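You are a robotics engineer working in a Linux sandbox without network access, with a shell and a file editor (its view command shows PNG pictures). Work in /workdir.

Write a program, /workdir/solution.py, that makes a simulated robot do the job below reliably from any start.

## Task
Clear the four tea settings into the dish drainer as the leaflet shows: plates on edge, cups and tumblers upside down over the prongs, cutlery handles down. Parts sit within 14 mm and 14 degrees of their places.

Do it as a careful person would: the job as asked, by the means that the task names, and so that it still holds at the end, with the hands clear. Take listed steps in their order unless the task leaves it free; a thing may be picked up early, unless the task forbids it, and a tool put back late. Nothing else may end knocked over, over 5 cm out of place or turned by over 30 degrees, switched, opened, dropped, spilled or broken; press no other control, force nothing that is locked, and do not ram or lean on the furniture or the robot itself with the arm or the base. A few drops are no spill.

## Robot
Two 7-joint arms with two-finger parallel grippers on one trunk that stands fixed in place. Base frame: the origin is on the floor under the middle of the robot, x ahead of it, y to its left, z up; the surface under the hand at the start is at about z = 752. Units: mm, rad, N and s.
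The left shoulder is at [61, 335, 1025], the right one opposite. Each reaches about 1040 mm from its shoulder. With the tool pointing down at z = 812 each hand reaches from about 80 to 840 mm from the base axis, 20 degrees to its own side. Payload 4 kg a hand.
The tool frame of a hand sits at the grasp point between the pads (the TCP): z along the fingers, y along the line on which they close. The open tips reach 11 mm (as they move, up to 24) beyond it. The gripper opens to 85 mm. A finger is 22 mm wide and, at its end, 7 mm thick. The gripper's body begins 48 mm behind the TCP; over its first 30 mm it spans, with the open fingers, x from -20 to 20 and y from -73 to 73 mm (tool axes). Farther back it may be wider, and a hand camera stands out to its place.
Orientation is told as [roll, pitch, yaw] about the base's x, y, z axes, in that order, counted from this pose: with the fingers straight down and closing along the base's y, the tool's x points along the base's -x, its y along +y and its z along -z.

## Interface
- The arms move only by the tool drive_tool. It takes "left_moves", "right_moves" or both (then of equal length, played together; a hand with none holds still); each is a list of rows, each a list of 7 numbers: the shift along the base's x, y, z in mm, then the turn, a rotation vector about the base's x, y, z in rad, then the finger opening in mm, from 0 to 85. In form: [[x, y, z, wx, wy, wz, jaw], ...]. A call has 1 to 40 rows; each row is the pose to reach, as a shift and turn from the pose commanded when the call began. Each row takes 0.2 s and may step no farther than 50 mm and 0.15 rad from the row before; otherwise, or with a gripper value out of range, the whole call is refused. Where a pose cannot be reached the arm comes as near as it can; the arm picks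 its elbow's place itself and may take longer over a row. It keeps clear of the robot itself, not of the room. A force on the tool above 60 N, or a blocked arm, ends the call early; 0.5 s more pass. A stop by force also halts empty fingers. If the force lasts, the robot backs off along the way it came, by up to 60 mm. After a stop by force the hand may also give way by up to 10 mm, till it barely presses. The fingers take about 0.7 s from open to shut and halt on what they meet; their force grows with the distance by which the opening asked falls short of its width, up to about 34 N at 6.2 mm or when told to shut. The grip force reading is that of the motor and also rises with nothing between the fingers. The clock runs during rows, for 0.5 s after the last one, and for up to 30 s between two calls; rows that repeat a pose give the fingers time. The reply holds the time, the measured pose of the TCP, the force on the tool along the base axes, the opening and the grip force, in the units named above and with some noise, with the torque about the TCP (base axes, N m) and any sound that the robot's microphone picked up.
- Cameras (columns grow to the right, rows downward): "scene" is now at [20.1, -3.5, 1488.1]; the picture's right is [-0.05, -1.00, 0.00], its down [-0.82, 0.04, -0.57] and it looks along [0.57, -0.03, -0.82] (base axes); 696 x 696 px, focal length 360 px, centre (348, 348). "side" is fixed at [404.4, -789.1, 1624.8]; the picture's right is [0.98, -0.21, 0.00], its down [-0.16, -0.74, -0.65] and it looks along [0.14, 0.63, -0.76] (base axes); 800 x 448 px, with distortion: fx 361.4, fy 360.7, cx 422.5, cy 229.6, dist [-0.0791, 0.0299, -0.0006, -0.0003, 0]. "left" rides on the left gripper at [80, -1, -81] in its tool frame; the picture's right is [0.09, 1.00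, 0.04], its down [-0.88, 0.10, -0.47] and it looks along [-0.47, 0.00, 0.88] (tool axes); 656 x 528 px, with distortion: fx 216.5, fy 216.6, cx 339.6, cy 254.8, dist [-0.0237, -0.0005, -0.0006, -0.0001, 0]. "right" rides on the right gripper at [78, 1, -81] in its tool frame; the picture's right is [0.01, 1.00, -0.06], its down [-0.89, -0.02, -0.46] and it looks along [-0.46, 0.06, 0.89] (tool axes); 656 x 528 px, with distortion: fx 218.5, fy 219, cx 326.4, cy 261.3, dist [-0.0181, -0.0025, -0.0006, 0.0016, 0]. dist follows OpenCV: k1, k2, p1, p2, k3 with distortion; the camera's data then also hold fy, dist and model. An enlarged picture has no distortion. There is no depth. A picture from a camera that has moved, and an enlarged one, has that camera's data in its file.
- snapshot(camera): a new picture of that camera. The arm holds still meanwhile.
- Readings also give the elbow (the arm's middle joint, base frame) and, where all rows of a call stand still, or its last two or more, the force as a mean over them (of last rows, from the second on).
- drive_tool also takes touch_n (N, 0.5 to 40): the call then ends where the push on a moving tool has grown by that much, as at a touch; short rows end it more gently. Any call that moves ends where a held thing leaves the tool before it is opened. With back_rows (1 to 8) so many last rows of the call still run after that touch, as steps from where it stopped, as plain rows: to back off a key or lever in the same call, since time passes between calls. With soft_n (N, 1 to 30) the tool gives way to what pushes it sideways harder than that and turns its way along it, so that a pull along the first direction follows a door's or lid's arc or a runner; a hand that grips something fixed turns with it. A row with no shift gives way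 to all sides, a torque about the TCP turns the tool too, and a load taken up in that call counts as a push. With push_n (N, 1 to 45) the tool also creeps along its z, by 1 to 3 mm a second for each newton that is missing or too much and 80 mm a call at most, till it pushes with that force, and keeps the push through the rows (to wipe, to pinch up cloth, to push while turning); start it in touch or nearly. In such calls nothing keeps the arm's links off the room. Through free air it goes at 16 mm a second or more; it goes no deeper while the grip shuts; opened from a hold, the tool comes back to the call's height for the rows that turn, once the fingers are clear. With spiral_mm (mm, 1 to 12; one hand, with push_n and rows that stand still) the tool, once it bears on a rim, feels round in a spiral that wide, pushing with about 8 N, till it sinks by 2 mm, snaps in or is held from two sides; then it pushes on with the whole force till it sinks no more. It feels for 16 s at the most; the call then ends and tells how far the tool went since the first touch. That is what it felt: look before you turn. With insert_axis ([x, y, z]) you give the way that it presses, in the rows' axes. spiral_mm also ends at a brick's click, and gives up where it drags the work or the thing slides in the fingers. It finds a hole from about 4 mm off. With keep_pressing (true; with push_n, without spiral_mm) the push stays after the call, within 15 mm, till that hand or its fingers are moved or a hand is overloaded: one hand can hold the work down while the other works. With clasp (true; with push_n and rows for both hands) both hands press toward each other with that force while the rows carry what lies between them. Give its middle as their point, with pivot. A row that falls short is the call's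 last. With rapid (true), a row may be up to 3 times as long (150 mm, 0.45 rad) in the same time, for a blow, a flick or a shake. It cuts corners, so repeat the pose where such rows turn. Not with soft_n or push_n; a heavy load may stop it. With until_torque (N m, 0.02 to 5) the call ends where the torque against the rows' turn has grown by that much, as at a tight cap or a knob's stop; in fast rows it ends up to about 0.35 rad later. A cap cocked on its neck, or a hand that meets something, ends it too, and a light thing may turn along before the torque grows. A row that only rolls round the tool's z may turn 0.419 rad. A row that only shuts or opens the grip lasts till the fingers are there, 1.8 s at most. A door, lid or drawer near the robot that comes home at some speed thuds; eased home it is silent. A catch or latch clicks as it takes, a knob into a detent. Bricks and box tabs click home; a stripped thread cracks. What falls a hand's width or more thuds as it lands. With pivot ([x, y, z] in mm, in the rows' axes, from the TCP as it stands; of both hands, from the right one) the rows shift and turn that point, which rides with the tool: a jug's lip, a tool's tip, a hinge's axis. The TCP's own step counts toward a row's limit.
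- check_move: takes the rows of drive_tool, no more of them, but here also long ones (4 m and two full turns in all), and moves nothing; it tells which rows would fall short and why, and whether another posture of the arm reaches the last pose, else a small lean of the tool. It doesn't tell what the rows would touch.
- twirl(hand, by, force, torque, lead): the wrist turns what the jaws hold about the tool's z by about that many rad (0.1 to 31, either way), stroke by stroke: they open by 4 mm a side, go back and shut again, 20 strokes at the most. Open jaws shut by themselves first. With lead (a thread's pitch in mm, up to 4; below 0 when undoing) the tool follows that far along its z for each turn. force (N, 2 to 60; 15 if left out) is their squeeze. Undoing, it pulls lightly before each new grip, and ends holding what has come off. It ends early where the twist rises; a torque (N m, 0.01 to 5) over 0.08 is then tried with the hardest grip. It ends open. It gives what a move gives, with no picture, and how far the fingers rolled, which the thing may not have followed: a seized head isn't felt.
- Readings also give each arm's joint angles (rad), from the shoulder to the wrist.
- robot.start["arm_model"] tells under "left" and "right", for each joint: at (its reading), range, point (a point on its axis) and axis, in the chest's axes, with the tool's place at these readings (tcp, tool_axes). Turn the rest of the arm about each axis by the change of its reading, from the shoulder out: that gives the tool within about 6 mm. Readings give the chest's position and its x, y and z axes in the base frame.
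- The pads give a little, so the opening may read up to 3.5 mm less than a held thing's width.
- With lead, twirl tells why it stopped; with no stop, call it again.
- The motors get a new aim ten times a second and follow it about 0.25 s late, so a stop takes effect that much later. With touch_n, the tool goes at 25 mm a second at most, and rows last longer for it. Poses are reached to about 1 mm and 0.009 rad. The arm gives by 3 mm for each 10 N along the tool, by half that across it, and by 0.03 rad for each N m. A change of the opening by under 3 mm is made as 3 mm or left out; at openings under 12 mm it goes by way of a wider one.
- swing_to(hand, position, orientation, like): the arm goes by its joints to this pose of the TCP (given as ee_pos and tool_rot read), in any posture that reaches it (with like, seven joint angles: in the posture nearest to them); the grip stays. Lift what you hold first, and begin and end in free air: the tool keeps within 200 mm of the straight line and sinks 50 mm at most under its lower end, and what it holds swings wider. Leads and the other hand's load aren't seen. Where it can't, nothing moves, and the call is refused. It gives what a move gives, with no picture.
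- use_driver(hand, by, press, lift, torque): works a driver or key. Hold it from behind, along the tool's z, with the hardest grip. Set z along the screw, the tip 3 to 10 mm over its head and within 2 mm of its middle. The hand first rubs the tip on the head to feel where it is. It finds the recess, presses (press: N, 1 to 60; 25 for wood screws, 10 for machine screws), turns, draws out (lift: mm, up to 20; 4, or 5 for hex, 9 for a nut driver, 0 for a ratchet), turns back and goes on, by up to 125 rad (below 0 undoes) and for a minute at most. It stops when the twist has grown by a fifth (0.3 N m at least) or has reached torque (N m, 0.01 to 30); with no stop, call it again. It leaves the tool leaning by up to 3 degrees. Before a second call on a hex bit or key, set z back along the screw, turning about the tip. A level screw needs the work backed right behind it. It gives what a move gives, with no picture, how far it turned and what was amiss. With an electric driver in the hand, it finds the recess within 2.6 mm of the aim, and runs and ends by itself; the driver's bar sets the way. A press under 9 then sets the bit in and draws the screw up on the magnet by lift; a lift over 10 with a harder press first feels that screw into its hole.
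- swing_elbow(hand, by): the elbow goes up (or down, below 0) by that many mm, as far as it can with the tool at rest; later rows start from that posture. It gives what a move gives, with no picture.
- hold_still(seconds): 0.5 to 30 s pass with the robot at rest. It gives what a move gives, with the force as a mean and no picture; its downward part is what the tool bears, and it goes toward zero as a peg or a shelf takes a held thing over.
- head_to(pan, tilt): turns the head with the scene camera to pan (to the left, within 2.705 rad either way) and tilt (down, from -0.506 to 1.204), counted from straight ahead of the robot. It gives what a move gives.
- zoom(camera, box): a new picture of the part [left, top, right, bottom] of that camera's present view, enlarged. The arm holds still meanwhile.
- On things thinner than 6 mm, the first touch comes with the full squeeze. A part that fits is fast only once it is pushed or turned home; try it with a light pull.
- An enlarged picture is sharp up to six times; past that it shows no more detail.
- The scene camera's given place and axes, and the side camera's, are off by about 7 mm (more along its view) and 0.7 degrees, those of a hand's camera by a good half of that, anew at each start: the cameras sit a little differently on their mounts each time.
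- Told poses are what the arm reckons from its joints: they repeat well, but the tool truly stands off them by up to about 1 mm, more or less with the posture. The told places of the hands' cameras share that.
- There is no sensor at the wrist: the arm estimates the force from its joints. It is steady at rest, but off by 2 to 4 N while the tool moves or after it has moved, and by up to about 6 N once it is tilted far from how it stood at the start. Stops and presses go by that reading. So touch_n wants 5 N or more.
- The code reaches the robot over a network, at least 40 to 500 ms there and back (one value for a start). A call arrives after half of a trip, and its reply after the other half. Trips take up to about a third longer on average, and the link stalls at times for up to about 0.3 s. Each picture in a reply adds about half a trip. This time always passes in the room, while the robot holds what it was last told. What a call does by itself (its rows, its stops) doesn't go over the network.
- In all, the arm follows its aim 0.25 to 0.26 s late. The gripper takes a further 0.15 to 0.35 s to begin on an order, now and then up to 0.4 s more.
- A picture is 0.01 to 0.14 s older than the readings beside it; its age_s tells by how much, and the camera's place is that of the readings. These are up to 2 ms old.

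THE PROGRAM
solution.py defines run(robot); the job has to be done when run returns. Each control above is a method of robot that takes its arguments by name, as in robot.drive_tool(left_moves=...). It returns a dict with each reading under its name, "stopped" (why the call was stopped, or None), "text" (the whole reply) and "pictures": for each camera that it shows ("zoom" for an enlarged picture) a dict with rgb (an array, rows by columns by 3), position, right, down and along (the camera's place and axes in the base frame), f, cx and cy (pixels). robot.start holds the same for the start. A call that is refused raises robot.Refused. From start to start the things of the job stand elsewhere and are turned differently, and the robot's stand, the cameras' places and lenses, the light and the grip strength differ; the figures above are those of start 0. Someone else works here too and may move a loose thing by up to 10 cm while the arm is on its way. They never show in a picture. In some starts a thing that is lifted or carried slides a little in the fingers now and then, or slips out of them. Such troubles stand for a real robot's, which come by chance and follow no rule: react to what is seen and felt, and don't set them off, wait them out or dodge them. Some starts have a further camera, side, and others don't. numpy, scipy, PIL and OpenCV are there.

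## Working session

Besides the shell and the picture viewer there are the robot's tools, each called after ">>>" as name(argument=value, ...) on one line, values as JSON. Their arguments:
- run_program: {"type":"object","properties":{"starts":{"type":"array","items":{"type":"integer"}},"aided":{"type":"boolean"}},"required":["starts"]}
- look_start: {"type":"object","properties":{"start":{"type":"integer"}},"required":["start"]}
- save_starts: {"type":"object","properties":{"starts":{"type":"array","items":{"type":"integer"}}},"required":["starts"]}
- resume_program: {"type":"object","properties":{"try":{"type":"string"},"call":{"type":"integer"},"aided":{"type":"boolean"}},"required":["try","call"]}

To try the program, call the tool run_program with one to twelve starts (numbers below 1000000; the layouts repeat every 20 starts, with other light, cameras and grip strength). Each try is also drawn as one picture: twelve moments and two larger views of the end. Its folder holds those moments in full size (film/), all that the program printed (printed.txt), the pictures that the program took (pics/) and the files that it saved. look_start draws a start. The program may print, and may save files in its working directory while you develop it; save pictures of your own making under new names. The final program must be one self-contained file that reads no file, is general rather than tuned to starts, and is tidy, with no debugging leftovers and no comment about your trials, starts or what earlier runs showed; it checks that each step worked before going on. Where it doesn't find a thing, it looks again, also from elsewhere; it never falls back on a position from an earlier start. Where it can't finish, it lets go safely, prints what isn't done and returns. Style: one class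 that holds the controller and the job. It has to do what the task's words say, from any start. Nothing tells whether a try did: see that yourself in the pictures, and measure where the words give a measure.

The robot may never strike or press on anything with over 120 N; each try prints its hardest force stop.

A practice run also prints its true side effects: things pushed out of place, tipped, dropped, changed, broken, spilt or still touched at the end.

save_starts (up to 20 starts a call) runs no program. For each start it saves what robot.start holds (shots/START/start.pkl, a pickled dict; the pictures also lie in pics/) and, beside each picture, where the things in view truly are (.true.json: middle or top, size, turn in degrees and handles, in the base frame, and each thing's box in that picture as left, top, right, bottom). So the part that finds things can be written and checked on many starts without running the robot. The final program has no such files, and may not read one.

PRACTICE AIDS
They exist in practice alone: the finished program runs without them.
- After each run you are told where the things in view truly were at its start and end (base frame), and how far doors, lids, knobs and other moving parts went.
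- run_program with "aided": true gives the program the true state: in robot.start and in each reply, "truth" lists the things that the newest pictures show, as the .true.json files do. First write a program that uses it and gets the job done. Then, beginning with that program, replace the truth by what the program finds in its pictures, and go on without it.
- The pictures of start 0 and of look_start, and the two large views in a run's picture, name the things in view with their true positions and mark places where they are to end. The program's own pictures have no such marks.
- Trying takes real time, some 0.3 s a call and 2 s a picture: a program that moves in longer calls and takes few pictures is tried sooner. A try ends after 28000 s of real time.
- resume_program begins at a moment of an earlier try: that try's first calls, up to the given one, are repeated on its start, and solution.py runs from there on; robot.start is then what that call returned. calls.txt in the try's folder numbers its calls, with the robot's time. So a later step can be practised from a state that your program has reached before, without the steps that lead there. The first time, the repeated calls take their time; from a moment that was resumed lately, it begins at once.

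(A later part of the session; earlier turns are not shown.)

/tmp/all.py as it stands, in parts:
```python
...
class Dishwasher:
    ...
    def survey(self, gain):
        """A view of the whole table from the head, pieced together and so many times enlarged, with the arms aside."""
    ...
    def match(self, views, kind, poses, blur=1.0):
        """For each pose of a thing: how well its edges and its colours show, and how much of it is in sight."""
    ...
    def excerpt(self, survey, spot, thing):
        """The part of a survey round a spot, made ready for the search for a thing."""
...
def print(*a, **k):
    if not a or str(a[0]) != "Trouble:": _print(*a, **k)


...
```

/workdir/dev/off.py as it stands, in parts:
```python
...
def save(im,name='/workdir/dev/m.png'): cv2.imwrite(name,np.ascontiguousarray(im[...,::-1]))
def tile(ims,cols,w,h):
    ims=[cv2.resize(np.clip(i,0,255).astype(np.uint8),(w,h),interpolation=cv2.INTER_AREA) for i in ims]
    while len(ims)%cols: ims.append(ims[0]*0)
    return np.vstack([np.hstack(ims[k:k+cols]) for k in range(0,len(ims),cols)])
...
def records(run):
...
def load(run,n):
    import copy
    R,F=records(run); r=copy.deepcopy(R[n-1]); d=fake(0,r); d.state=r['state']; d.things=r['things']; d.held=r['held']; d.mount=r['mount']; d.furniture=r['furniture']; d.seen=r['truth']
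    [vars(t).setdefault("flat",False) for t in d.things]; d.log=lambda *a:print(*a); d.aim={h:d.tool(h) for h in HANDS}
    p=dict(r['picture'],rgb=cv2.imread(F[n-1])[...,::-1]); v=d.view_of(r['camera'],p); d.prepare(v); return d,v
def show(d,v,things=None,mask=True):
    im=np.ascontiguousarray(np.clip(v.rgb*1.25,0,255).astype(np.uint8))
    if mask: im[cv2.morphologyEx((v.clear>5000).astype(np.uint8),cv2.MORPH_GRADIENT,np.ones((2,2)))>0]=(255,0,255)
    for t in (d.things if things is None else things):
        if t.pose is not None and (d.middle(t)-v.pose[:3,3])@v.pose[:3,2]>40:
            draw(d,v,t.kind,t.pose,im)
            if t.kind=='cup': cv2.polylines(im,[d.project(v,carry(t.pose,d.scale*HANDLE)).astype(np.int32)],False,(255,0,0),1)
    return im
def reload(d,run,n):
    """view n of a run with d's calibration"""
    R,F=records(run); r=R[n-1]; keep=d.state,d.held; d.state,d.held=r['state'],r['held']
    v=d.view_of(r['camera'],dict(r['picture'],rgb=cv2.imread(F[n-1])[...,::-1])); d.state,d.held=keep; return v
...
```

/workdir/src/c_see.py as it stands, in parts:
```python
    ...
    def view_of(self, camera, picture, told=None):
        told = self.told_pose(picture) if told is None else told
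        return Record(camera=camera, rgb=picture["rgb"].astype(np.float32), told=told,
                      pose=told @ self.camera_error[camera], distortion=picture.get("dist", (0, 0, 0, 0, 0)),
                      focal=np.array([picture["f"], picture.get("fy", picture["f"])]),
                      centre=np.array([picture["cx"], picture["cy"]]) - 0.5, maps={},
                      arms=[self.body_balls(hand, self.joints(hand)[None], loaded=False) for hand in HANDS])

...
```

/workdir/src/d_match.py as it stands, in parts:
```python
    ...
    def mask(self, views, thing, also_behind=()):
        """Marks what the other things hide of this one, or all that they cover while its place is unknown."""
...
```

View /workdir/runs/043_start10/film.png

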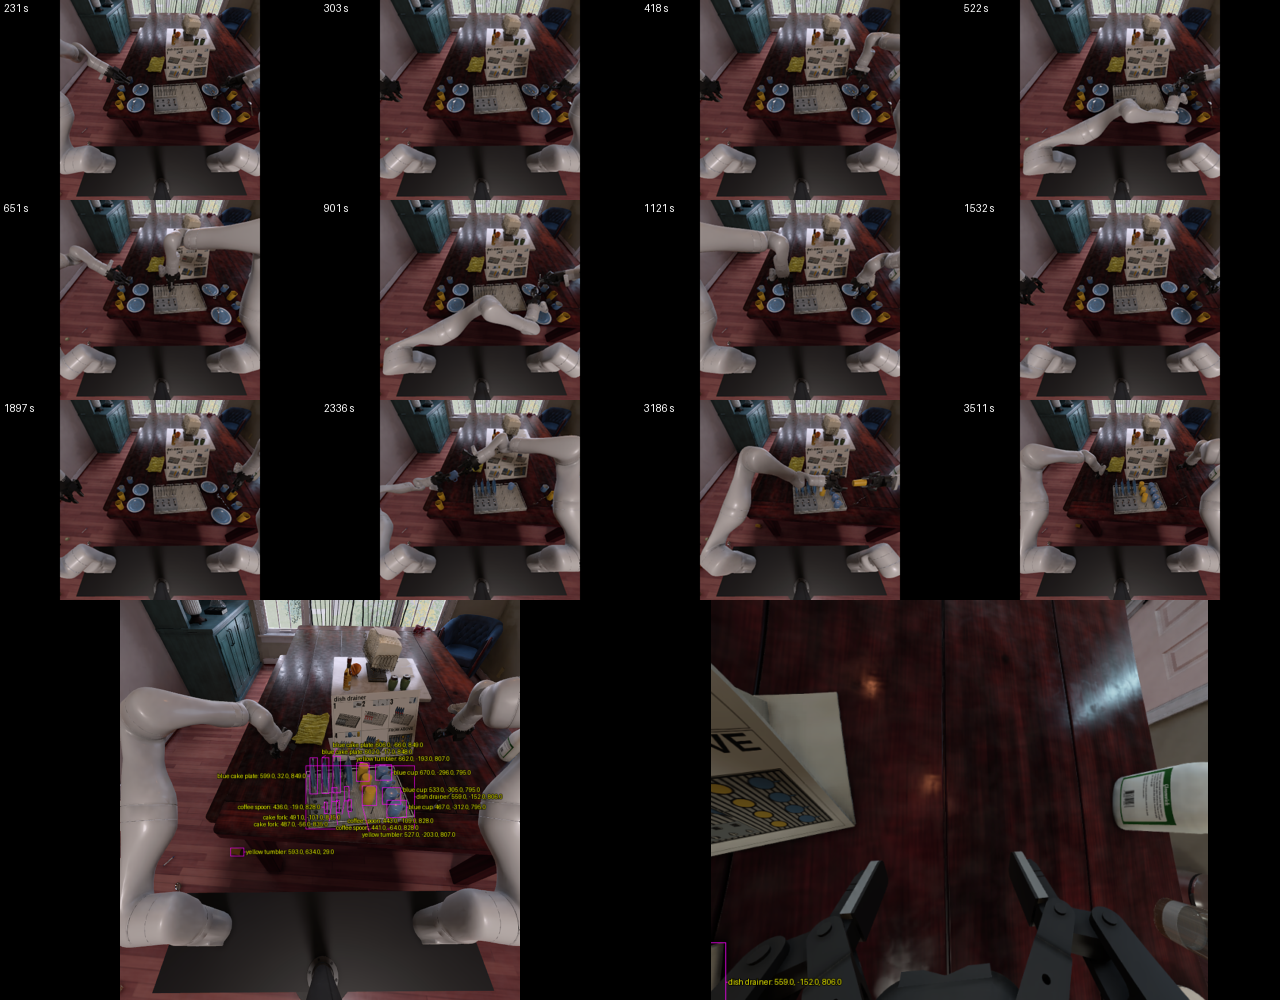

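```bash
cd /workdir/dev && export OMP_NUM_THREADS=1 OPENBLAS_NUM_THREADS=1; cat ../src/d_match.py | grep -n "unchanged" ; grep -n "def match" -A62 ../src/d_match.py; cat > t47.py <<'P'
from off import *
import off
run='043_start10'; last=None
for r in records(run)[0]:
    now=[(t['name'][-5:],t['centre']) for t in r['truth'] if 'fork' in t['name']]
    if now!=last and 98<r['n']<200: print(r['n'],round(r['state']['clock']),r['camera'],now)
    last=now
S=pickle.load(open('res/208.pkl','rb'))
def resurvey2(n):
    d,_=load(run,n); d.lens=S['lens']; d.first_survey=S['first_survey']; d.first_finds=S['first_finds']; d.travel=lambda *a,**k:None; d.plan_parking=lambda *a:0; d.nview=n
    it=iter(range(n-7,n+1)); d.zoom=lambda *a:reload(d,run,next(it)); return d,d.survey(4)
d,sv=resurvey2(124); th=next(t for t in d.things if t.pose is None)
v=d.excerpt(sv,np.array([450,-650,d.table]),th); d.mask([v],th)
save(tile([show(d,v),v.rgb*(1-v.maps['unchanged'])[...,None]*1.5,load(run,140)[1].rgb*1.2,show(*load(run,144))],2,800,700))
P
python3 -W ignore t47.py && echo ok
```

```text
128:            if "unchanged" in view.maps:
129:                unchanged = cv2.remap(view.maps["unchanged"], pixels, None, cv2.INTER_LINEAR)
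130:                sums[5:] += (unchanged * clear).sum(1), clear.sum(1)
187:                    self.cover(view, view.clear, other, 5 if "unchanged" in view.maps else 1.5)
116:    def match(self, views, kind, poses, blur=1.0):
117-        """For each pose of a thing: how well its edges and its colours show, and how much of it is in sight."""
118-        sums = np.zeros((7, len(poses)))
119-        blanks = [np.linspace(*ends, 4)[None] * (1, side, 1) for ends in BLANKS.get(kind, ()) for side in (1, -1)]
120-        lying = (np.abs(poses[:, 2, 0]) < 0.8) & (poses[:, 2, 3] < self.table + 110)
121-        for view in views:
122-            lines, skin = self.contours(kind, poses, view.pose[:3, 3])
123-            aligned, shown, weight = self.trace(view, kind, poses, lines, blur)
124-            pixels, clear = self.in_sight(view, kind, carry(poses, self.scale * skin))
125-            colour = cv2.remap(view.maps[kind], pixels, None, cv2.INTER_LINEAR)
126-            parts = (aligned * shown, shown, weight, colour * clear, clear)
127-            sums += [*(part.sum(1) for part in parts), *self.wrong_end(view, kind, poses)]
128-            if "unchanged" in view.maps:
129-                unchanged = cv2.remap(view.maps["unchanged"], pixels, None, cv2.INTER_LINEAR)
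130-                sums[5:] += (unchanged * clear).sum(1), clear.sum(1)
131-            if blanks and lying.any():
132-                aligned, shown, _ = self.trace(view, kind, poses, blanks, blur)
133-                sums[0] -= (np.maximum(aligned, 0) * shown).sum(1) * lying
134-        sums[2] += 1e-6
135-        edge, colour, wrong = sums[0] / (0.75 * sums[1] + 0.25 * sums[2]), *(sums[3::2] / (sums[4::2] + 1))
136-        return Record(score=edge * (0.3 + 0.7 * np.sqrt(colour)) * (1 - 0.7 * wrong ** 2), shown=sums[1] / sums[2])
137-
138-    def scores(self, views, kind, poses, blur):
139-        return np.concatenate([self.match(views, kind, part, blur).score
140-                               for part in np.array_split(np.array(poses), len(poses) // 1500 + 1)])
141-
142-    def fit(self, views, kind, seeds, freedom, blur=3.0):
143-        """The pose that matches best near the seeds, at a cost that grows with the freedom it uses."""
144-        seeds, pivot = np.reshape(seeds, (-1, 4, 4)), freedom.pivot
145-        changes, count, reach = np.zeros((len(seeds), 6)), 14 * np.count_nonzero(freedom.spread), 1.0
146-        while reach * blur > 0.125:
147-            draws = self.random.normal(size=(len(seeds), max(count, 200 // len(seeds)), 6))
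148-            draws *= reach * self.random.choice([0.0, 0.3, 0.8], draws.shape) * (freedom.spread > 0)
149-            draws[:, 0] = 0
150-            draws = (draws + changes[:, None]).reshape(-1, 6)
151-            tried = nudged(np.eye(4), draws * freedom.spread) @ inverse(pivot)
152-            tried = np.repeat(seeds @ pivot, len(draws) // len(seeds), 0) @ tried
153-            scores = self.match(views, kind, tried, max(0.5, reach * blur)).score - 0.005 * (draws ** 2).sum(1)
154-            scores = scores.reshape(len(seeds), -1)
155-            order = np.argsort(-scores.max(1))[:max(1, int(0.75 * len(seeds)))]
156-            best = order * scores.shape[1] + scores.argmax(1)[order]
157-            seeds, changes, reach = seeds[order], draws[best], 0.78 * reach
158-        return tried[best[0]]
159-
160-    def outline(self, view, thing):
161-        lines = self.contours(thing.kind, thing.pose[None], view.pose[:3, 3])[0]
162-        return [self.project(view, carry(thing.pose, self.scale * line[0])).astype(np.int32) for line in lines]
163-
164-    @staticmethod
165-    def pixels_across(view, point, width):
166-        return int(width * view.focal[0] / length(point - view.pose[:3, 3])) + 1
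167-
168-    def cover(self, view, image, thing, margin):
169-        """Blanks a thing and a margin round it in an image of a view."""
170-        lines = self.outline(view, thing)
171-        border = np.r_[lines[0], lines[1][::-1]] if thing.kind in CUTLERY else cv2.convexHull(np.vstack(lines))
172-        cv2.fillPoly(image, [border], 0)
173-        cv2.polylines(image, [border, *lines[2:]], True, 0, self.pixels_across(view, self.middle(thing), 2 * margin))
174-
175-    def mask(self, views, thing, also_behind=()):
176-        """Marks what the other things hide of this one, or all that they cover while its place is unknown."""
177-        for view in views:
178-            if not view.maps:
103 704 scene [(' fork', [491.0, -101.0, 835.0]), (' fork', [487.0, -56.0, 835.0]), (' fork', [134.0, -179.0, 51.0])]
ok
```

View /workdir/dev/m.png

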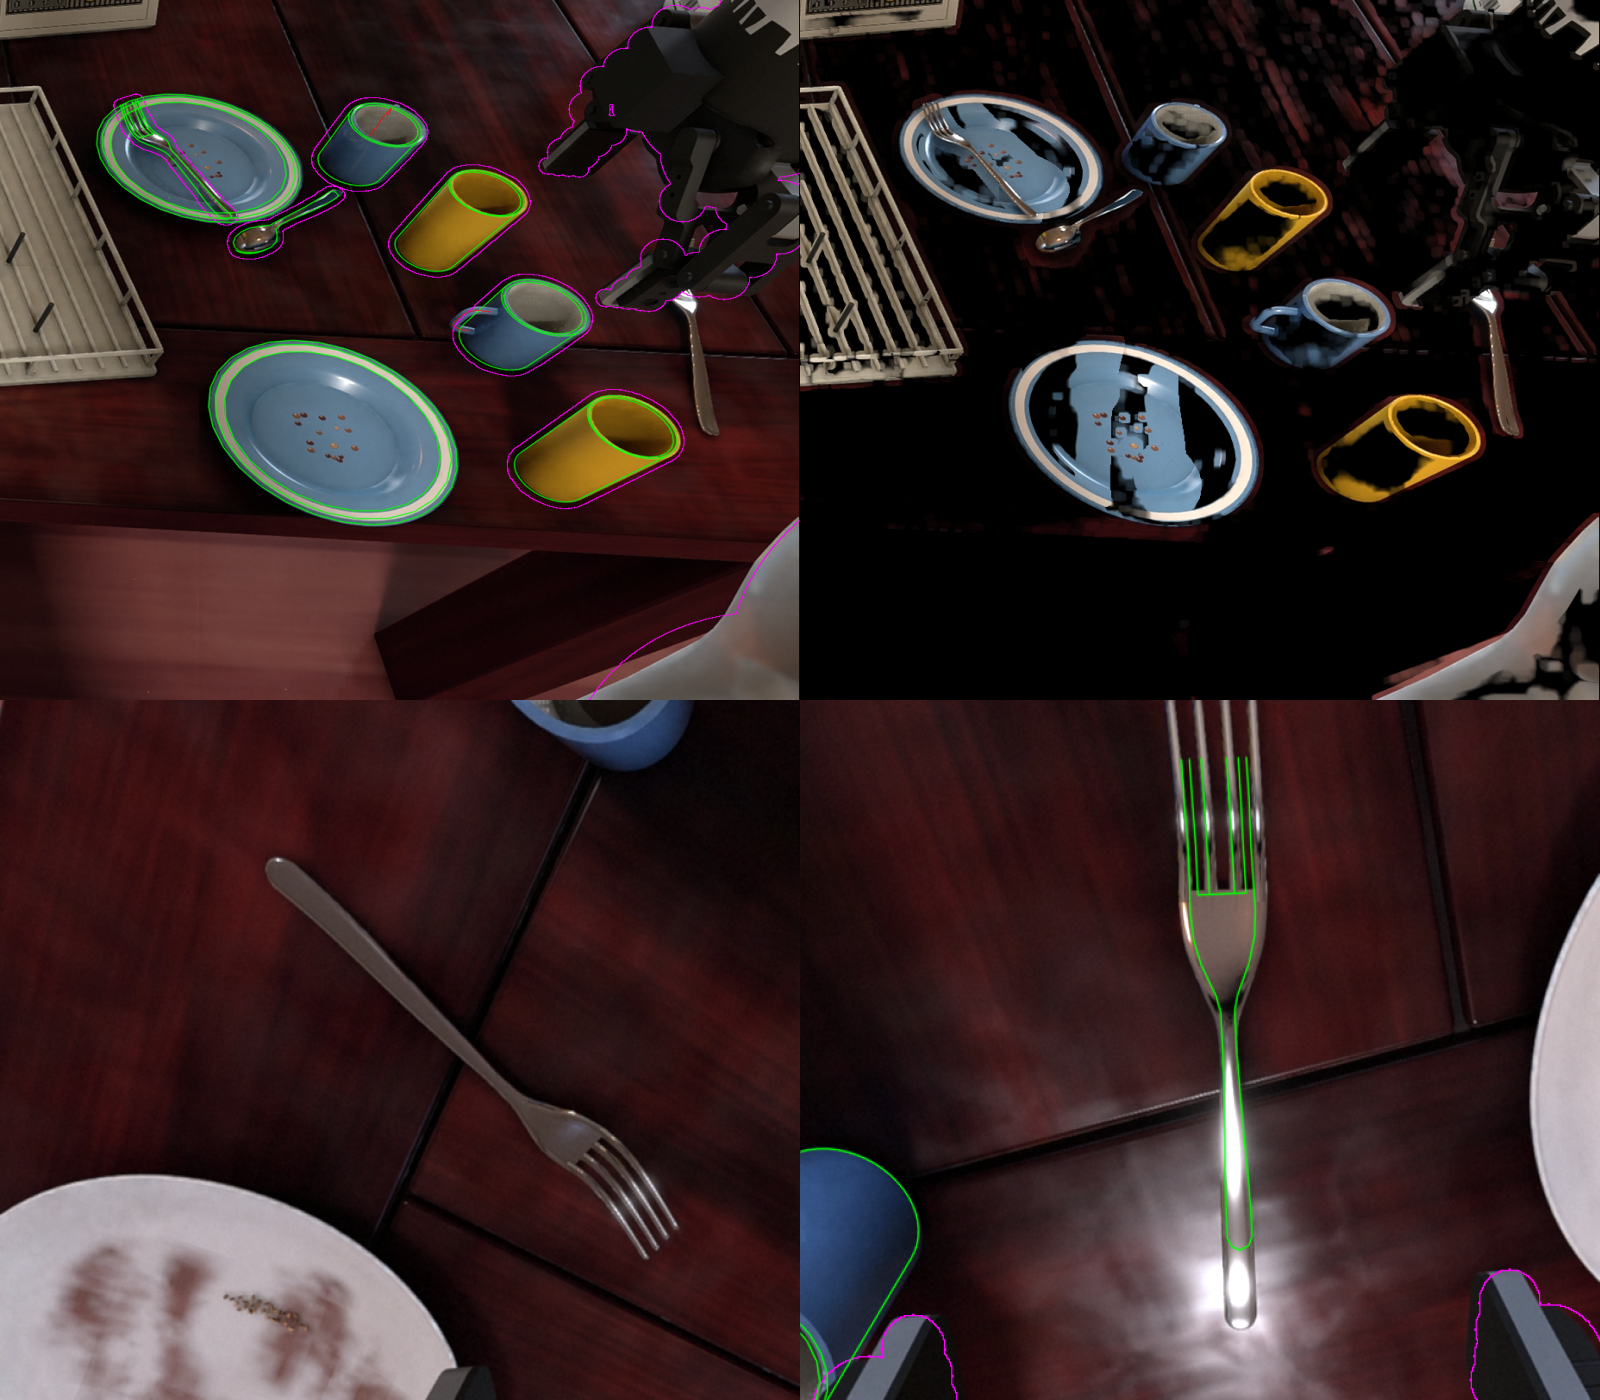

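```bash
cd /workdir/dev && export OMP_NUM_THREADS=1 OPENBLAS_NUM_THREADS=1; sed -n 58,80p ../src/c_see.py; cat > t48.py <<'P'
from off import *
import json
run='043_start10'
S=pickle.load(open('res/208.pkl','rb'))
F=sorted(glob.glob('/workdir/runs/040_start10/pics/*_zoom.png'),key=lambda p:int(p.split('/')[-1].split('_')[0]))
J=[json.load(open(f[:-3]+'json')) for f in F[:30]]
k=[i for i,j in enumerate(J) if j['position'][2]>1400][1]
def resurvey2(n):
    d,_=load(run,n); d.lens=S['lens']; d.first_finds=S['first_finds']; d.travel=lambda *a,**k:None; d.plan_parking=lambda *a:0; d.nview=n
    it=iter(range(k,k+8)); d.zoom=lambda *a:(lambda i:d.view_of('scene',dict(J[i],rgb=cv2.imread(F[i])[...,::-1])))(next(it)); d.first_survey=d.survey(4)
    it=iter(range(n-7,n+1)); d.zoom=lambda *a:reload(d,run,next(it)); return d,d.survey(4)
d,sv=resurvey2(124); th=next(t for t in d.things if t.pose is None)
pickle.dump(d.first_survey,open('first040.pkl','wb'))
v=d.excerpt(sv,np.array([450,-650,d.table]),th)
e,_=load(run,144); P=min((t.pose for t in e.things if t.kind=='fork'),key=lambda p:p[1,3])
e,_=load(run,117); 
views=[reload(d,run,134),v]+[reload(d,run,n) for n in (138,139,140)]; d.mask(views,th)
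print('foreign fork',d.match(views,'fork',P[None],1.2).score,[d.match([w],'fork',P[None],1.2).score for w in views])
print(json.load(open(sorted(glob.glob('/workdir/runs/040_start10/pics/*_scene.json'))[1]))['along'],S['lens']['scene']['along'])
save(tile([show(d,v),v.rgb*(1-v.maps['unchanged'])[...,None]*1.5],2,700,600))
P
python3 -W ignore t48.py && echo ok
cd ..; for f in runs/0{2,3,4}*_start*/log.txt; do python3 - $f <<'P'
import sys,re
L=open(sys.argv[1]).read().split('\n'); last=''
for i,l in enumerate(L):
    if re.match(r' *\d+ (pick|meet|place|put down|taken|gripped|touched)',l): last=l
    if 'slipped out' in l:
        k=l.split()[3]; nx=next((m for m in L[i:] if ('found '+k) in m or 'nowhere' in m),'')
        print(sys.argv[1][5:-8].replace('_start','s'),l.split()[0],k,l.split()[-2],'|',' '.join(last.split()[:8]),'|',' '.join(nx.split()[2:11]))
P
done | cut -c1-170
```

```text
    def survey(self, gain):
        """A view of the whole table from the head, pieced together and so many times enlarged, with the arms aside."""
        for hand in self.inner_first():
            self.travel(self.aside.setdefault(hand, self.plan_parking(hand, PARKING[1])))
        view = self.view_of("scene", self.lens["scene"])
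        height, width = view.rgb.shape[:2]
        side, top = width // gain, height // 2 - width // 4
        view.focal, view.centre = gain * view.focal, gain * (view.centre - (0, top))
        view.rgb, view.distortion = np.zeros((side * gain ** 2 // 2, side * gain ** 2, 3), np.uint8), ()
        for x, y in product(side * np.arange(gain), top + side * np.arange(gain // 2)):
            self.paste(self.zoom("scene", (x, y, x + side, y + side)), view)
        return view

    @staticmethod
    def paste(part, whole):
        gain = whole.focal / part.focal
        cv2.warpAffine(part.rgb.astype(np.uint8), np.c_[np.diag(gain), whole.centre - gain * part.centre],
                       whole.rgb.shape[1::-1], whole.rgb, borderMode=cv2.BORDER_TRANSPARENT)

    @staticmethod
    def grid(frame, half_x, half_y, step):
        x, y = np.meshgrid(np.arange(-half_x, half_x + 1e-6, step), np.arange(-half_y, half_y + 1e-6, step))
        return carry(frame, np.stack([x, y, 0 * x], -1))
foreign fork [0.43] [array([0.48]), array([0.14]), array([0.46]), array([0.45]), array([0.51])]
[0.5814, 0.001, -0.8136] [0.5829, -0.0007, -0.8125]
ok
020s43 247 spoon left | 240 place left 0 cost 1.7 z [ | found spoon 0.57 [ 596. -207. 773.] y2 t39
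020s43 1164 tumbler left | 1152 meet cost 5.2 [-302. 34. 265.] [-0.9 | a tumbler is nowhere to be seen
020s48 630 fork right | 623 gripped 6.0 want 6.0 [0.5, -2.0, 0.0] | found fork 0.59 [ 647. -105. 771.] y-173 t39
020s48 1394 plate right | 1387 gripped 11.2 want 4.0 [-2.1, 0.1, 7.2] | found plate 0.79 [ 680. -208. 751.] y-0 t1
020s48 1811 tumbler left | 1805 gripped 46.8 want 47.1 [0.6, 0.5, 0.2] | found tumbler 0.76 [552. 472. 767.] y-117 t88 |
020s48 1851 tumbler left | 1845 gripped 47.3 want 47.1 [-0.4, -0.2, 1.7] | found tumbler 0.68 [580. 510. 765.] y62 t88 |
020s62 1247 cup left | 1241 gripped 52.1 want 51.4 [3.0, -0.4, 0.6] | found cup 0.63 [702. 341. 779.] y164 t86 |
020s63 1150 tumbler right | 1140 place right 1 cost 0.9 z [-0. | found tumbler 0.73 [ 690. -443. 774.] y52 t86
021s43 349 spoon right | 343 meet cost 2.5 [296. 25. 181.] [-0.7 | found spoon 0.45 [ 670. -277. 792.] y64 t96
021s43 464 spoon right | 446 meet cost 2.4 [288. 24. 167.] [-0.7 | found spoon 0.42 [ 475. -182. 804.] y68 t92
021s43 612 spoon right | 579 meet cost 3.4 [289. 25. 168.] [-0.7 | found spoon 0.37 [ 579. -302. 815.] y-102 t90
028s24 587 fork left | 584 gripped 4.0 want 6.0 [-0.1, 1.3, 1.8] | found fork 0.46 [579. 235. 778.] y3 t179
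028s24 928 fork left | 923 meet cost 4.4 [-281. 22. 183.] [-1.1 | 
028s24 raise slipped {hand} | 923 meet cost 4.4 [-281. 22. 183.] [-1.1 | 
028s24 RuntimeError: slipped left | 923 meet cost 4.4 [-281. 22. 183.] [-1.1 | 
029s68 182 spoon left | 178 gripped 5.6 want 6.0 [-0.1, -0.1, 0.4] | found spoon 0.67 [672. 365. 761.] y151 t11 |
029s68 1017 cup right | 1012 gripped 50.1 want 50.6 [1.1, -3.0, 0.5] | found cup 0.74 [ 507. -377. 770.] y-12 t0
029s68 1222 tumbler right | 1211 place right 0 cost 1.7 z [ | found tumbler 0.84 [ 564. -258. 766.] y81 t88
029s83 123 spoon left | 119 gripped 6.1 want 6.0 [0.7, 0.0, -0.2] | 
030s101 176 spoon left | 171 gripped 5.6 want 6.0 [-0.7, -1.3, 1.0] | found spoon 0.66 [579. 299. 762.] y143 t22 |
030s101 1337 tumbler left | 1326 meet cost 6.1 [-300. 35. 265.] [-1. | found tumbler 0.88 [465. 468. 767.] y86 t87 |
030s101 1619 tumbler right | 1608 meet cost 4.4 [300. 25. 230.] [-1.2 | found tumbler 0.77 [ 436. -544. 766.] y115 t88
030s101 1755 tumbler right | 1747 place right 3 cost 1.2 z [-0.2 | found tumbler 0.83 [ 362. -233. 766.] y-94 t87
030s101 1806 tumbler right | 1800 gripped 46.4 want 46.2 [0.4, 1.7, 1.4] | found tumbler 0.85 [ 359. -233. 766.] y94 t88
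030s103 477 fork left | 476 gripped 6.0 want 6.0 [-2.1, -0.4, 0.0] | found fork 0.58 [785. 300. 769.] y-43 t11 |
030s103 540 fork left | 534 gripped 6.0 want 6.0 [-1.4, -1.3, -0.6] | found fork 0.62 [735. 339. 770.] y-59 t13 |
030s107 234 spoon right | 229 gripped 6.4 want 6.0 [0.4, 1.4, 0.5] | found spoon 0.72 [ 537. -407. 772.] y0 t11
030s107 427 fork left | 422 gripped 5.5 want 6.0 [0.0, 0.5, 0.1] | found fork 0.71 [521. 264. 773.] y13 t10 |
030s107 544 fork left | 539 gripped 5.9 want 6.0 [-0.5, 0.2, -0.1] | a fork is nowhere to be seen
030s107 935 fork right | 930 gripped 5.5 want 6.0 [0.5, 1.7, 0.0] | found fork 0.71 [ 489. -370. 774.] y8 t4
031s108 1009 cup left | 1003 gripped 50.3 want 50.5 [0.8, 0.6, 0.4] | found cup 0.76 [764. 542. 762.] y8 t89 |
031s121 242 spoon left | 233 place left 0 cost 1.6 z [ | a spoon is nowhere to be seen
031s121 1890 tumbler right | 1882 meet cost 4.4 [300. 26. 230.] [-1.2 | found tumbler 0.77 [ 359. -343. 766.] y-75 t88
031s122 181 spoon left | 175 gripped 6.4 want 6.0 [2.0, -2.5, -0.1] | found spoon 0.70 [627. 259. 762.] y-14 t12 |
031s122 830 plate left | 826 place left 1 cost 1.3 z [ | found plate 0.83 [644. 319. 755.] y14 t1 |
031s124 787 fork left | 782 gripped 2.5 want 6.0 [-0.9, 0.6, 0.6] | found fork 0.59 [390. 443. 757.] y-100 t2 |
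031s124 1558 tumbler left | 1547 meet cost 5.2 [-305. 23. 249.] [-1.1 | found tumbler 0.77 [928. 373. 773.] y-22 t88 |
031s127 520 fork right | 515 gripped 5.6 want 6.0 [1.6, 0.9, -0.3] | found fork 0.66 [ 692. -398. 774.] y9 t9
031s88 175 spoon left | 170 gripped 5.6 want 6.0 [0.0, -2.2, -0.1] | found spoon 0.64 [672. 365. 760.] y151 t15 |
031s89 173 spoon left | 169 gripped 6.4 want 6.0 [-0.8, 1.1, -0.2] | found spoon 0.65 [555. 239. 770.] y161 t11 |
031s89 290 spoon right | 285 gripped 6.4 want 6.0 [1.1, -0.7, -0.9] | found spoon 0.68 [ 388. -429. 770.] y11 t11
033s129 356 fork left | 351 gripped 6.5 want 6.0 [0.3, 0.8, 0.8] | found fork 0.61 [363. 200. 772.] y114 t10 |
033s140 162 spoon left | 157 gripped 5.6 want 6.0 [2.8, 1.8, 1.5] | found spoon 0.63 [646. 251. 770.] y170 t18 |
033s144 1272 plate right | 1264 place right 2 cost 0.7 z [ | a plate is nowhere to be seen
033s144 1701 plate right | 1693 place right 2 cost 1.2 z [ | a plate is nowhere to be seen
033s147 398 fork left | 394 gripped 5.6 want 6.0 [1.4, 0.6, 0.9] | found fork 0.61 [545. 270. 775.] y15 t10 |
037s144 1655 plate right | 1644 put down right plate [-380.4 -172.1 93.9] | found plate 0.60 [489. 318. 759.] y14 t2 |
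039s160 1272 tumbler right | 1267 gripped 45.4 want 45.9 [0.7, -2.0, 1.4] | found tumbler 0.72 [ 812. -486. 775.] y-5 t89
039s163 715 plate left | 708 gripped 7.6 want 4.0 [0.2, 0.8, 3.0] | found plate 0.84 [561. 326. 760.] y164 t1 |
039s166 273 spoon right | 267 gripped 6.4 want 6.0 [0.3, 1.1, 1.2] | found spoon 0.66 [ 384. -408. 759.] y3 t12
039s166 1027 cup left | 1021 gripped 49.5 want 49.5 [0.6, -0.8, 2.6] | found cup 0.71 [577. 341. 761.] y20 t89 |
039s168 619 fork right | 613 gripped 5.5 want 6.0 [0.8, -1.2, -0.6] | found fork 0.67 [ 520. -270. 761.] y174 t10
039s168 1072 plate right | 1065 gripped 7.5 want 4.0 [0.5, -2.2, 0.7] | found plate 0.88 [ 696. -195. 752.] y80 t1
039s169 281 spoon right | 277 gripped 6.3 want 6.0 [-0.4, 0.3, 0.3] | found spoon 0.58 [ 625. -394. 771.] y-174 t16
043s10 689 fork right | 684 gripped 6.5 want 6.0 [-2.3, -0.9, 1.1] | found fork 0.37 [ 530. -579. 759.] y-6 t168
043s10 1841 fork right | 1836 gripped 2.9 want 4.0 [-2.9, -0.1, 2.1] | found fork 0.38 [ 519. -539. 768.] y23 t99
043s10 2513 tumbler left | 2504 meet cost 4.6 [-299. 27. 265.] [-0.9 | a tumbler is nowhere to be seen
```

View /workdir/dev/m.png

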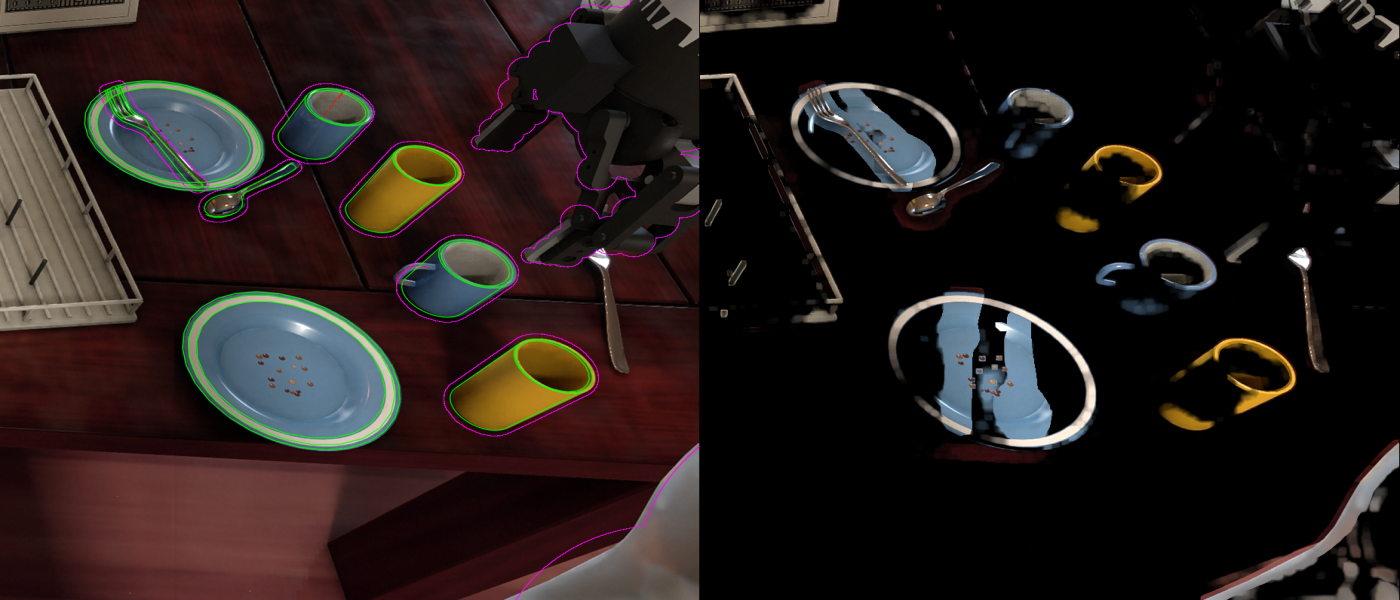

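```bash
cd /workdir/dev && export OMP_NUM_THREADS=1 OPENBLAS_NUM_THREADS=1; cat > t49.py <<'P'
import json,glob,cv2,numpy as np,sys
np.set_printoptions(precision=1,suppress=True,linewidth=200)
def tiles(run):
    F=sorted(glob.glob('/workdir/runs/%s/pics/*_zoom.png'%run),key=lambda p:int(p.split('/')[-1].split('_')[0]))
    J=[json.load(open(f[:-3]+'json')) for f in F]; sc=[j['position'][2]>1440 for j in J]; out=[]; i=1 if '043' not in run else 0
    while i<len(F)-8:
        if all(sc[i:i+8]) and len({j['f'] for j in J[i:i+8]})==1: out.append(i); i+=8
        else: i+=1
    return F,J,out
g=lambda f:cv2.imread(f,0).astype(np.float32)
ref=None
for run in ('040_start10','043_start10','040_start12','040_start13','040_start14','039_start160','039_start166','039_start168'):
    F,J,K=tiles(run)
    if '043' not in run: ref=[g(F[K[0]+t]) for t in (5,6)]
    w=cv2.createHanningWindow(ref[0].shape[::-1],cv2.CV_32F)
    print(run,[np.mean([cv2.phaseCorrelate(r.copy(),g(F[k+t]),w)[0] for r,t in zip(ref,(5,6))],0).round(1).tolist() for k in K[:7]],[J[k]['along'] for k in K[:2]])
P
python3 t49.py
```

```text
040_start10 [[-0.0, -0.0], [0.0, -0.0], [-0.0, 0.0], [-0.0, 0.0], [0.0, -0.0], [0.1, 0.0], [0.0, -0.1]] [[0.5814, 0.001, -0.8136], [0.5814, 0.001, -0.8136]]
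043_start10 [[0.0, -0.0], [-0.0, 0.0], [-0.1, -0.0], [-0.1, 0.1], [0.0, 0.1], [-0.1, -0.0], [-0.0, 0.0]] [[0.5814, 0.001, -0.8136], [0.5815, 0.001, -0.8136]]
040_start12 [[-0.0, 0.0], [0.0, -0.1], [-0.3, 0.2], [-0.2, 0.3]] [[0.5829, 0.0012, -0.8126], [0.5829, 0.0013, -0.8125]]
040_start13 [[0.0, 0.0], [-0.2, -0.3]] [[0.5809, 0.0, -0.814], [0.5809, 0.0001, -0.814]]
040_start14 [[0.0, 0.0], [-0.0, -0.0], [-0.1, -0.1], [-0.2, -0.1], [0.0, 0.1]] [[0.5812, -0.0001, -0.8137], [0.5812, -0.0002, -0.8137]]
039_start160 [[0.0, 0.0], [0.1, 0.1]] [[0.5816, 0.0002, -0.8135], [0.5816, 0.0001, -0.8135]]
039_start166 [[-0.0, -0.0], [-0.0, -0.0], [-0.0, -0.0], [0.0, 0.0]] [[0.5831, 0.0002, -0.8124], [0.5831, 0.0002, -0.8124]]
039_start168 [[0.0, 0.0], [0.3, 0.1], [-0.1, -0.0], [-0.1, -0.1]] [[0.5834, 0.0008, -0.8122], [0.5834, 0.0008, -0.8122]]
```

```bash
cd /workdir/dev && export OMP_NUM_THREADS=1 OPENBLAS_NUM_THREADS=1; sed -i "s/dict(J\[i\],rgb/dict(records(run)[0][i-k]['picture'],rgb/" t48.py && python3 -W ignore t48.py; grep -n "def wrong_end" -A22 ../src/d_match.py; cd ..; grep -h "meet cost" runs/039_*/log.txt runs/033_*/log.txt | awk '$1>900' | sed 's/.*cost \([0-9.]*\) \[ *\(-\?[0-9]*\)\. *\(-\?[0-9]*\)\. *\([0-9]*\)\..*/\2 \4/' | awk '{printf "%d %d\n", int(($1+1000)/50)*50-1000, int($2/20)*20}' | sort -n | uniq -c
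```

```text
foreign fork [0.43] [array([0.48]), array([0.14]), array([0.46]), array([0.45]), array([0.51])]
[0.5814, 0.001, -0.8136] [0.5829, -0.0007, -0.8125]
91:    def wrong_end(self, view, kind, poses):
92-        """Counts the points of a thing's white ring that show the colour of its other end, and all those in sight."""
93-        if kind not in WHITE_RING:
94-            return np.zeros((2, len(poses)))
95-        radius, top, bottom, least = WHITE_RING[kind]
96-        slope = np.einsum("ni,ni->n", poses[:, :3, 2], unit(view.pose[:3, 3] - carry(poses, (top + bottom) / 2 * EZ)))
97-        ring = radius * heading(np.arange(12) * 30 * DEG) + np.where(slope > 0, top, bottom)[:, None, None] * EZ
98-        pixels, shown = self.in_sight(view, kind, carry(poses, self.scale * ring))
99-        blue = cv2.remap(view.maps[kind], pixels, None, cv2.INTER_LINEAR)
100-        shown &= np.abs(slope[:, None]) > least
101-        return (np.abs(blue - (slope[:, None] < 0)) * shown).sum(1), shown.sum(1)
102-
103-    def trace(self, view, kind, poses, lines, blur):
104-        """For each piece of some lines on a thing: how well an edge runs along it, its weight in sight and in all."""
105-        points = np.concatenate(lines, 1)
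106-        joined = np.concatenate([np.arange(line.shape[1]) > 0 for line in lines])[1:]
107-        pixels, shown = self.in_sight(view, kind, carry(poses, self.scale * points))
108-        middles, steps = (pixels[:, 1:] + pixels[:, :-1]) / 2, np.diff(pixels, axis=1)
109-        density = view.focal[0] / length(poses[:, :3, 3] - view.pose[:3, 3], axis=1).mean()
110-        edges = cv2.remap(self.edge_map(view, blur * density), middles, None, cv2.INTER_LINEAR)
111-        weight = joined * length(steps, axis=2) / density
112-        if kind in CUTLERY:
113-            weight = weight * (1 + CROSSWISE_WEIGHT * np.abs(unit(np.diff(points, axis=1))[..., 1]))
      1 -350 160
      6 -350 240
     17 -350 260
     14 -350 280
      3 -350 300
      1 -300 180
      5 -300 220
     30 -300 260
      1 -300 300
      1 250 140
      2 250 160
      8 250 180
     24 250 220
      8 250 260
     15 300 180
     20 300 220
     16 300 260
      1 300 280
```

```bash
cd /workdir/dev && export OMP_NUM_THREADS=1 OPENBLAS_NUM_THREADS=1; grep -c "records(run)" t48.py; cat >> t48.py <<'P'
print(k,[ (J[i]['f'],J[i]['cx'],J[i]['cy']) for i in range(k,k+8)])
print([(r['picture']['f'],r['picture']['cx'],r['picture']['cy']) for r in records(run)[0][116:124]])
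print(cv2.imread(F[k]).shape, cv2.imread(records(run)[1][117]).shape, sv.rgb.shape)
a,b=[x.rgb[700:1300,1900:2784].astype(np.float32) for x in (d.first_survey,sv)]
print(cv2.phaseCorrelate(a.mean(2),b.mean(2)), a.mean((0,1)),b.mean((0,1)))
save(tile([a,b,np.abs(a-b)*5,v.maps['unchanged'][...,None]*np.ones(3)*255],2,800,540))
P
python3 -W ignore t48.py && echo ok
```

```text
1
foreign fork [0.43] [array([0.48]), array([0.14]), array([0.46]), array([0.45]), array([0.51])]
[0.5814, 0.001, -0.8136] [0.5829, -0.0007, -0.8125]
9 [(1416.1, 1392.0, 696.0), (1416.1, 1392.0, 0.0), (1416.1, 696.0, 696.0), (1416.1, 696.0, 0.0), (1416.1, 0.0, 696.0), (1416.1, 0.0, 0.0), (1416.1, -696.0, 696.0), (1416.1, -696.0, 0.0)]
[(1416.1, 1392.0, 696.0), (1416.1, 1392.0, 0.0), (1416.1, 696.0, 696.0), (1416.1, 696.0, 0.0), (1416.1, 0.0, 696.0), (1416.1, 0.0, 0.0), (1416.1, -696.0, 696.0), (1416.1, -696.0, 0.0)]
(696, 696, 3) (696, 696, 3) (1392, 2784, 3)
((0.011538289104009891, 0.04412359925174769), 0.7241340420616997) [77.13 50.7  47.14] [53.35 35.2  33.49]
ok
```

View /workdir/dev/m.png

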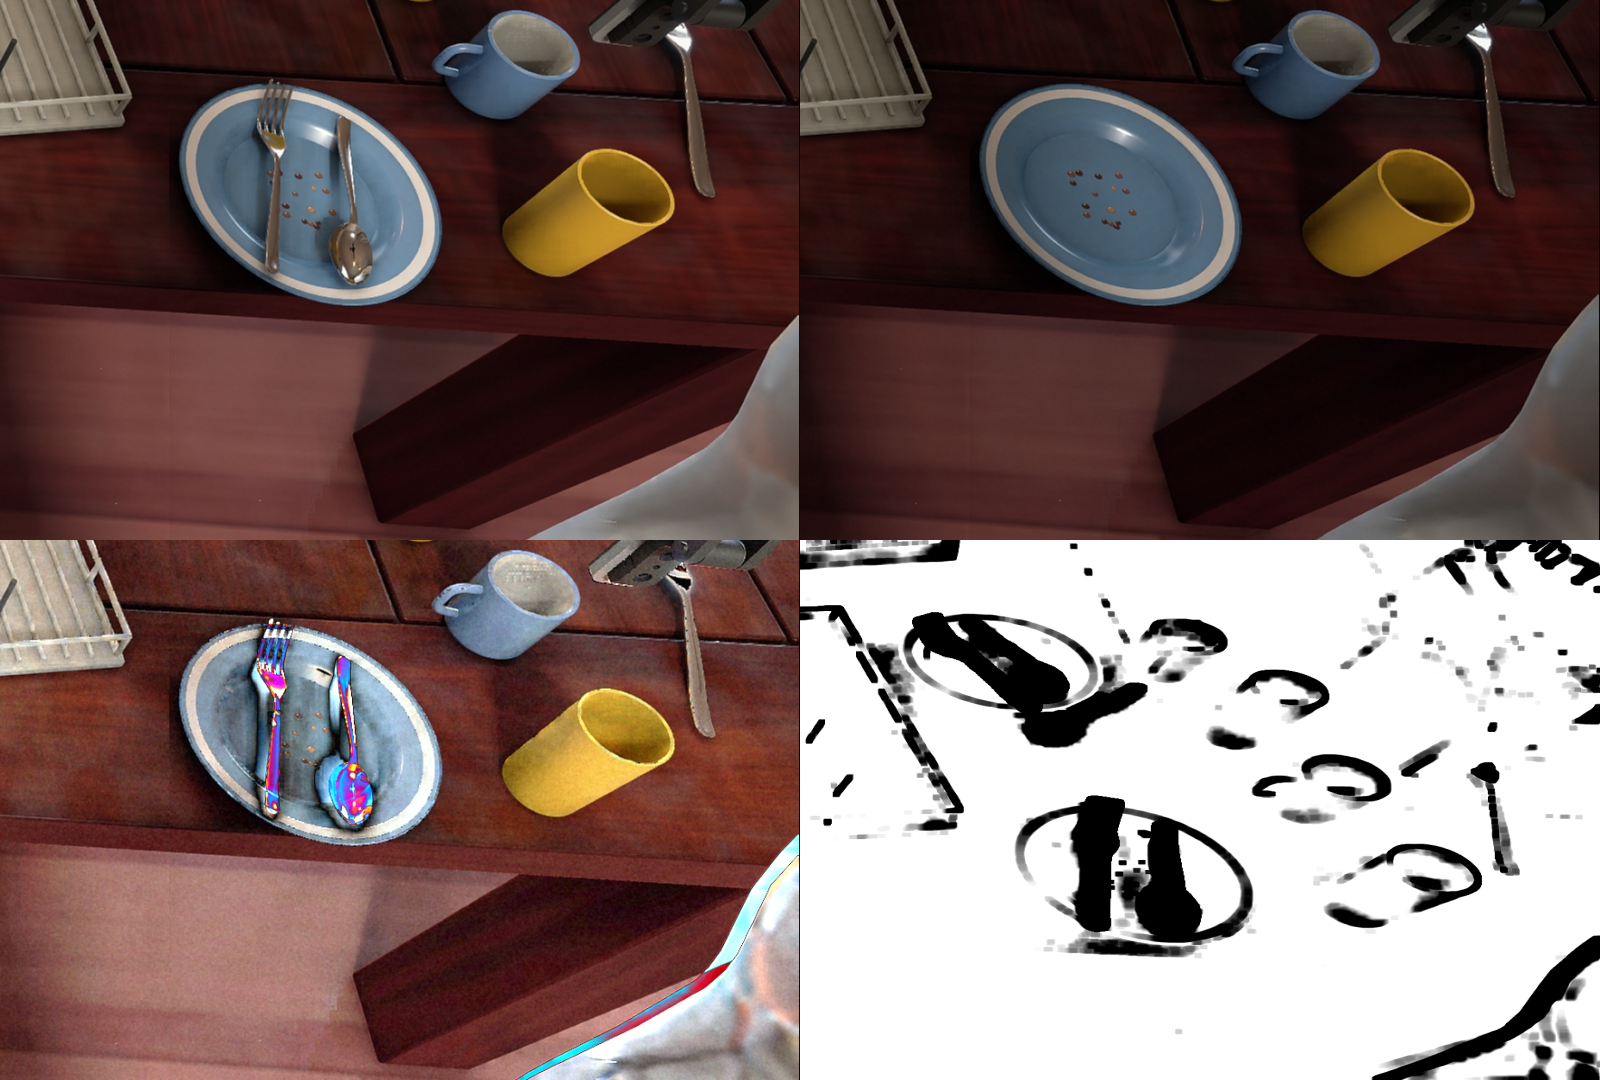

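```bash
cd /workdir/dev && export OMP_NUM_THREADS=1 OPENBLAS_NUM_THREADS=1; grep -n "def prepare" -A26 ../src/d_match.py ../src/c_see.py | cut -d- -f3- | cut -c1-140; cat >> t48.py <<'P'
a,b=[cv2.GaussianBlur(x,(0,0),1.8) for x in (a,b)]
for c in range(3): print([(lo,round(float(np.median((b[...,c]/a[...,c])[(a[...,c]>lo)&(a[...,c]<=lo*1.2)])),3)) for lo in (8,12,20,30,50,80,120,160,200)])
P
python3 -W ignore t48.py | tail -3
```

```text
../src/d_match.py:3:    def prepare(self, view):
        """Adds to a view its maps of colour, of edge directions and of how far it sees past the arms."""
        smooth = cv2.GaussianBlur(view.rgb.astype(np.float32), (0, 0), 1.1)
        grey = self.grey[view.camera]
        red, green, blue = np.moveaxis(np.log(smooth * (grey.mean() / grey) + 8), 2, 0)
        bluish = np.clip((blue - red - 0.12) / 0.15, 0, 1) * np.clip((green - red) / 0.06, 0, 1)
        yellow = np.clip((green - blue - 0.45) / 0.25, 0, 1) * np.clip((0.55 - red + green) / 0.15, 0, 1)
        level = cv2.blur(smooth, (25, 25)) + 30
        dx, dy = (cv2.Sobel(smooth, -1, *order, scale=1 / 8) / level for order in ((1, 0), (0, 1)))
        doubled = np.dstack([(dx * dx - dy * dy).mean(2), (2 * dx * dy).mean(2)])
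        power = length(doubled, axis=2)
        floor = 4 * np.median(power) + 1e-4
        view.maps = {"plate": bluish, "cup": bluish, "tumbler": yellow,
                     **dict.fromkeys(("fork", "spoon", "drainer"), 1 - bluish),
                     "edges": doubled / (cv2.dilate(power, np.ones((5, 5))) + floor)[..., None]}
        view.open = np.full(power.shape, 1e4, np.float32)
        points, radii = np.concatenate([arm[0][0] for arm in view.arms]), np.concatenate([arm[1] for arm in view.arms])
        depths, pixels = self.depth(view, points), self.project(view, points).astype(int)
        for k in np.argsort(-depths):
            if depths[k] > 2 * radii[k]:
                size = int((radii[k] + 1) * view.focal[0] / depths[k])
                cv2.circle(view.open, pixels[k].tolist(), size, float(depths[k]), -1)
        view.clear = view.open.copy()

    @staticmethod
    def edge_map(view, blur):
        """The edge directions of a view, spread over about this many pixels."""
[(8, 0.503), (12, 0.54), (20, 0.567), (30, 0.573), (50, 0.636), (80, 0.686), (120, 0.712), (160, 0.739), (200, 0.775)]
[(8, 0.504), (12, 0.507), (20, 0.549), (30, 0.578), (50, 0.632), (80, 0.696), (120, 0.723), (160, 0.752), (200, 0.758)]
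[(8, 0.534), (12, 0.563), (20, 0.578), (30, 0.596), (50, 0.639), (80, 0.686), (120, 0.732), (160, 0.741), (200, 0.837)]
```

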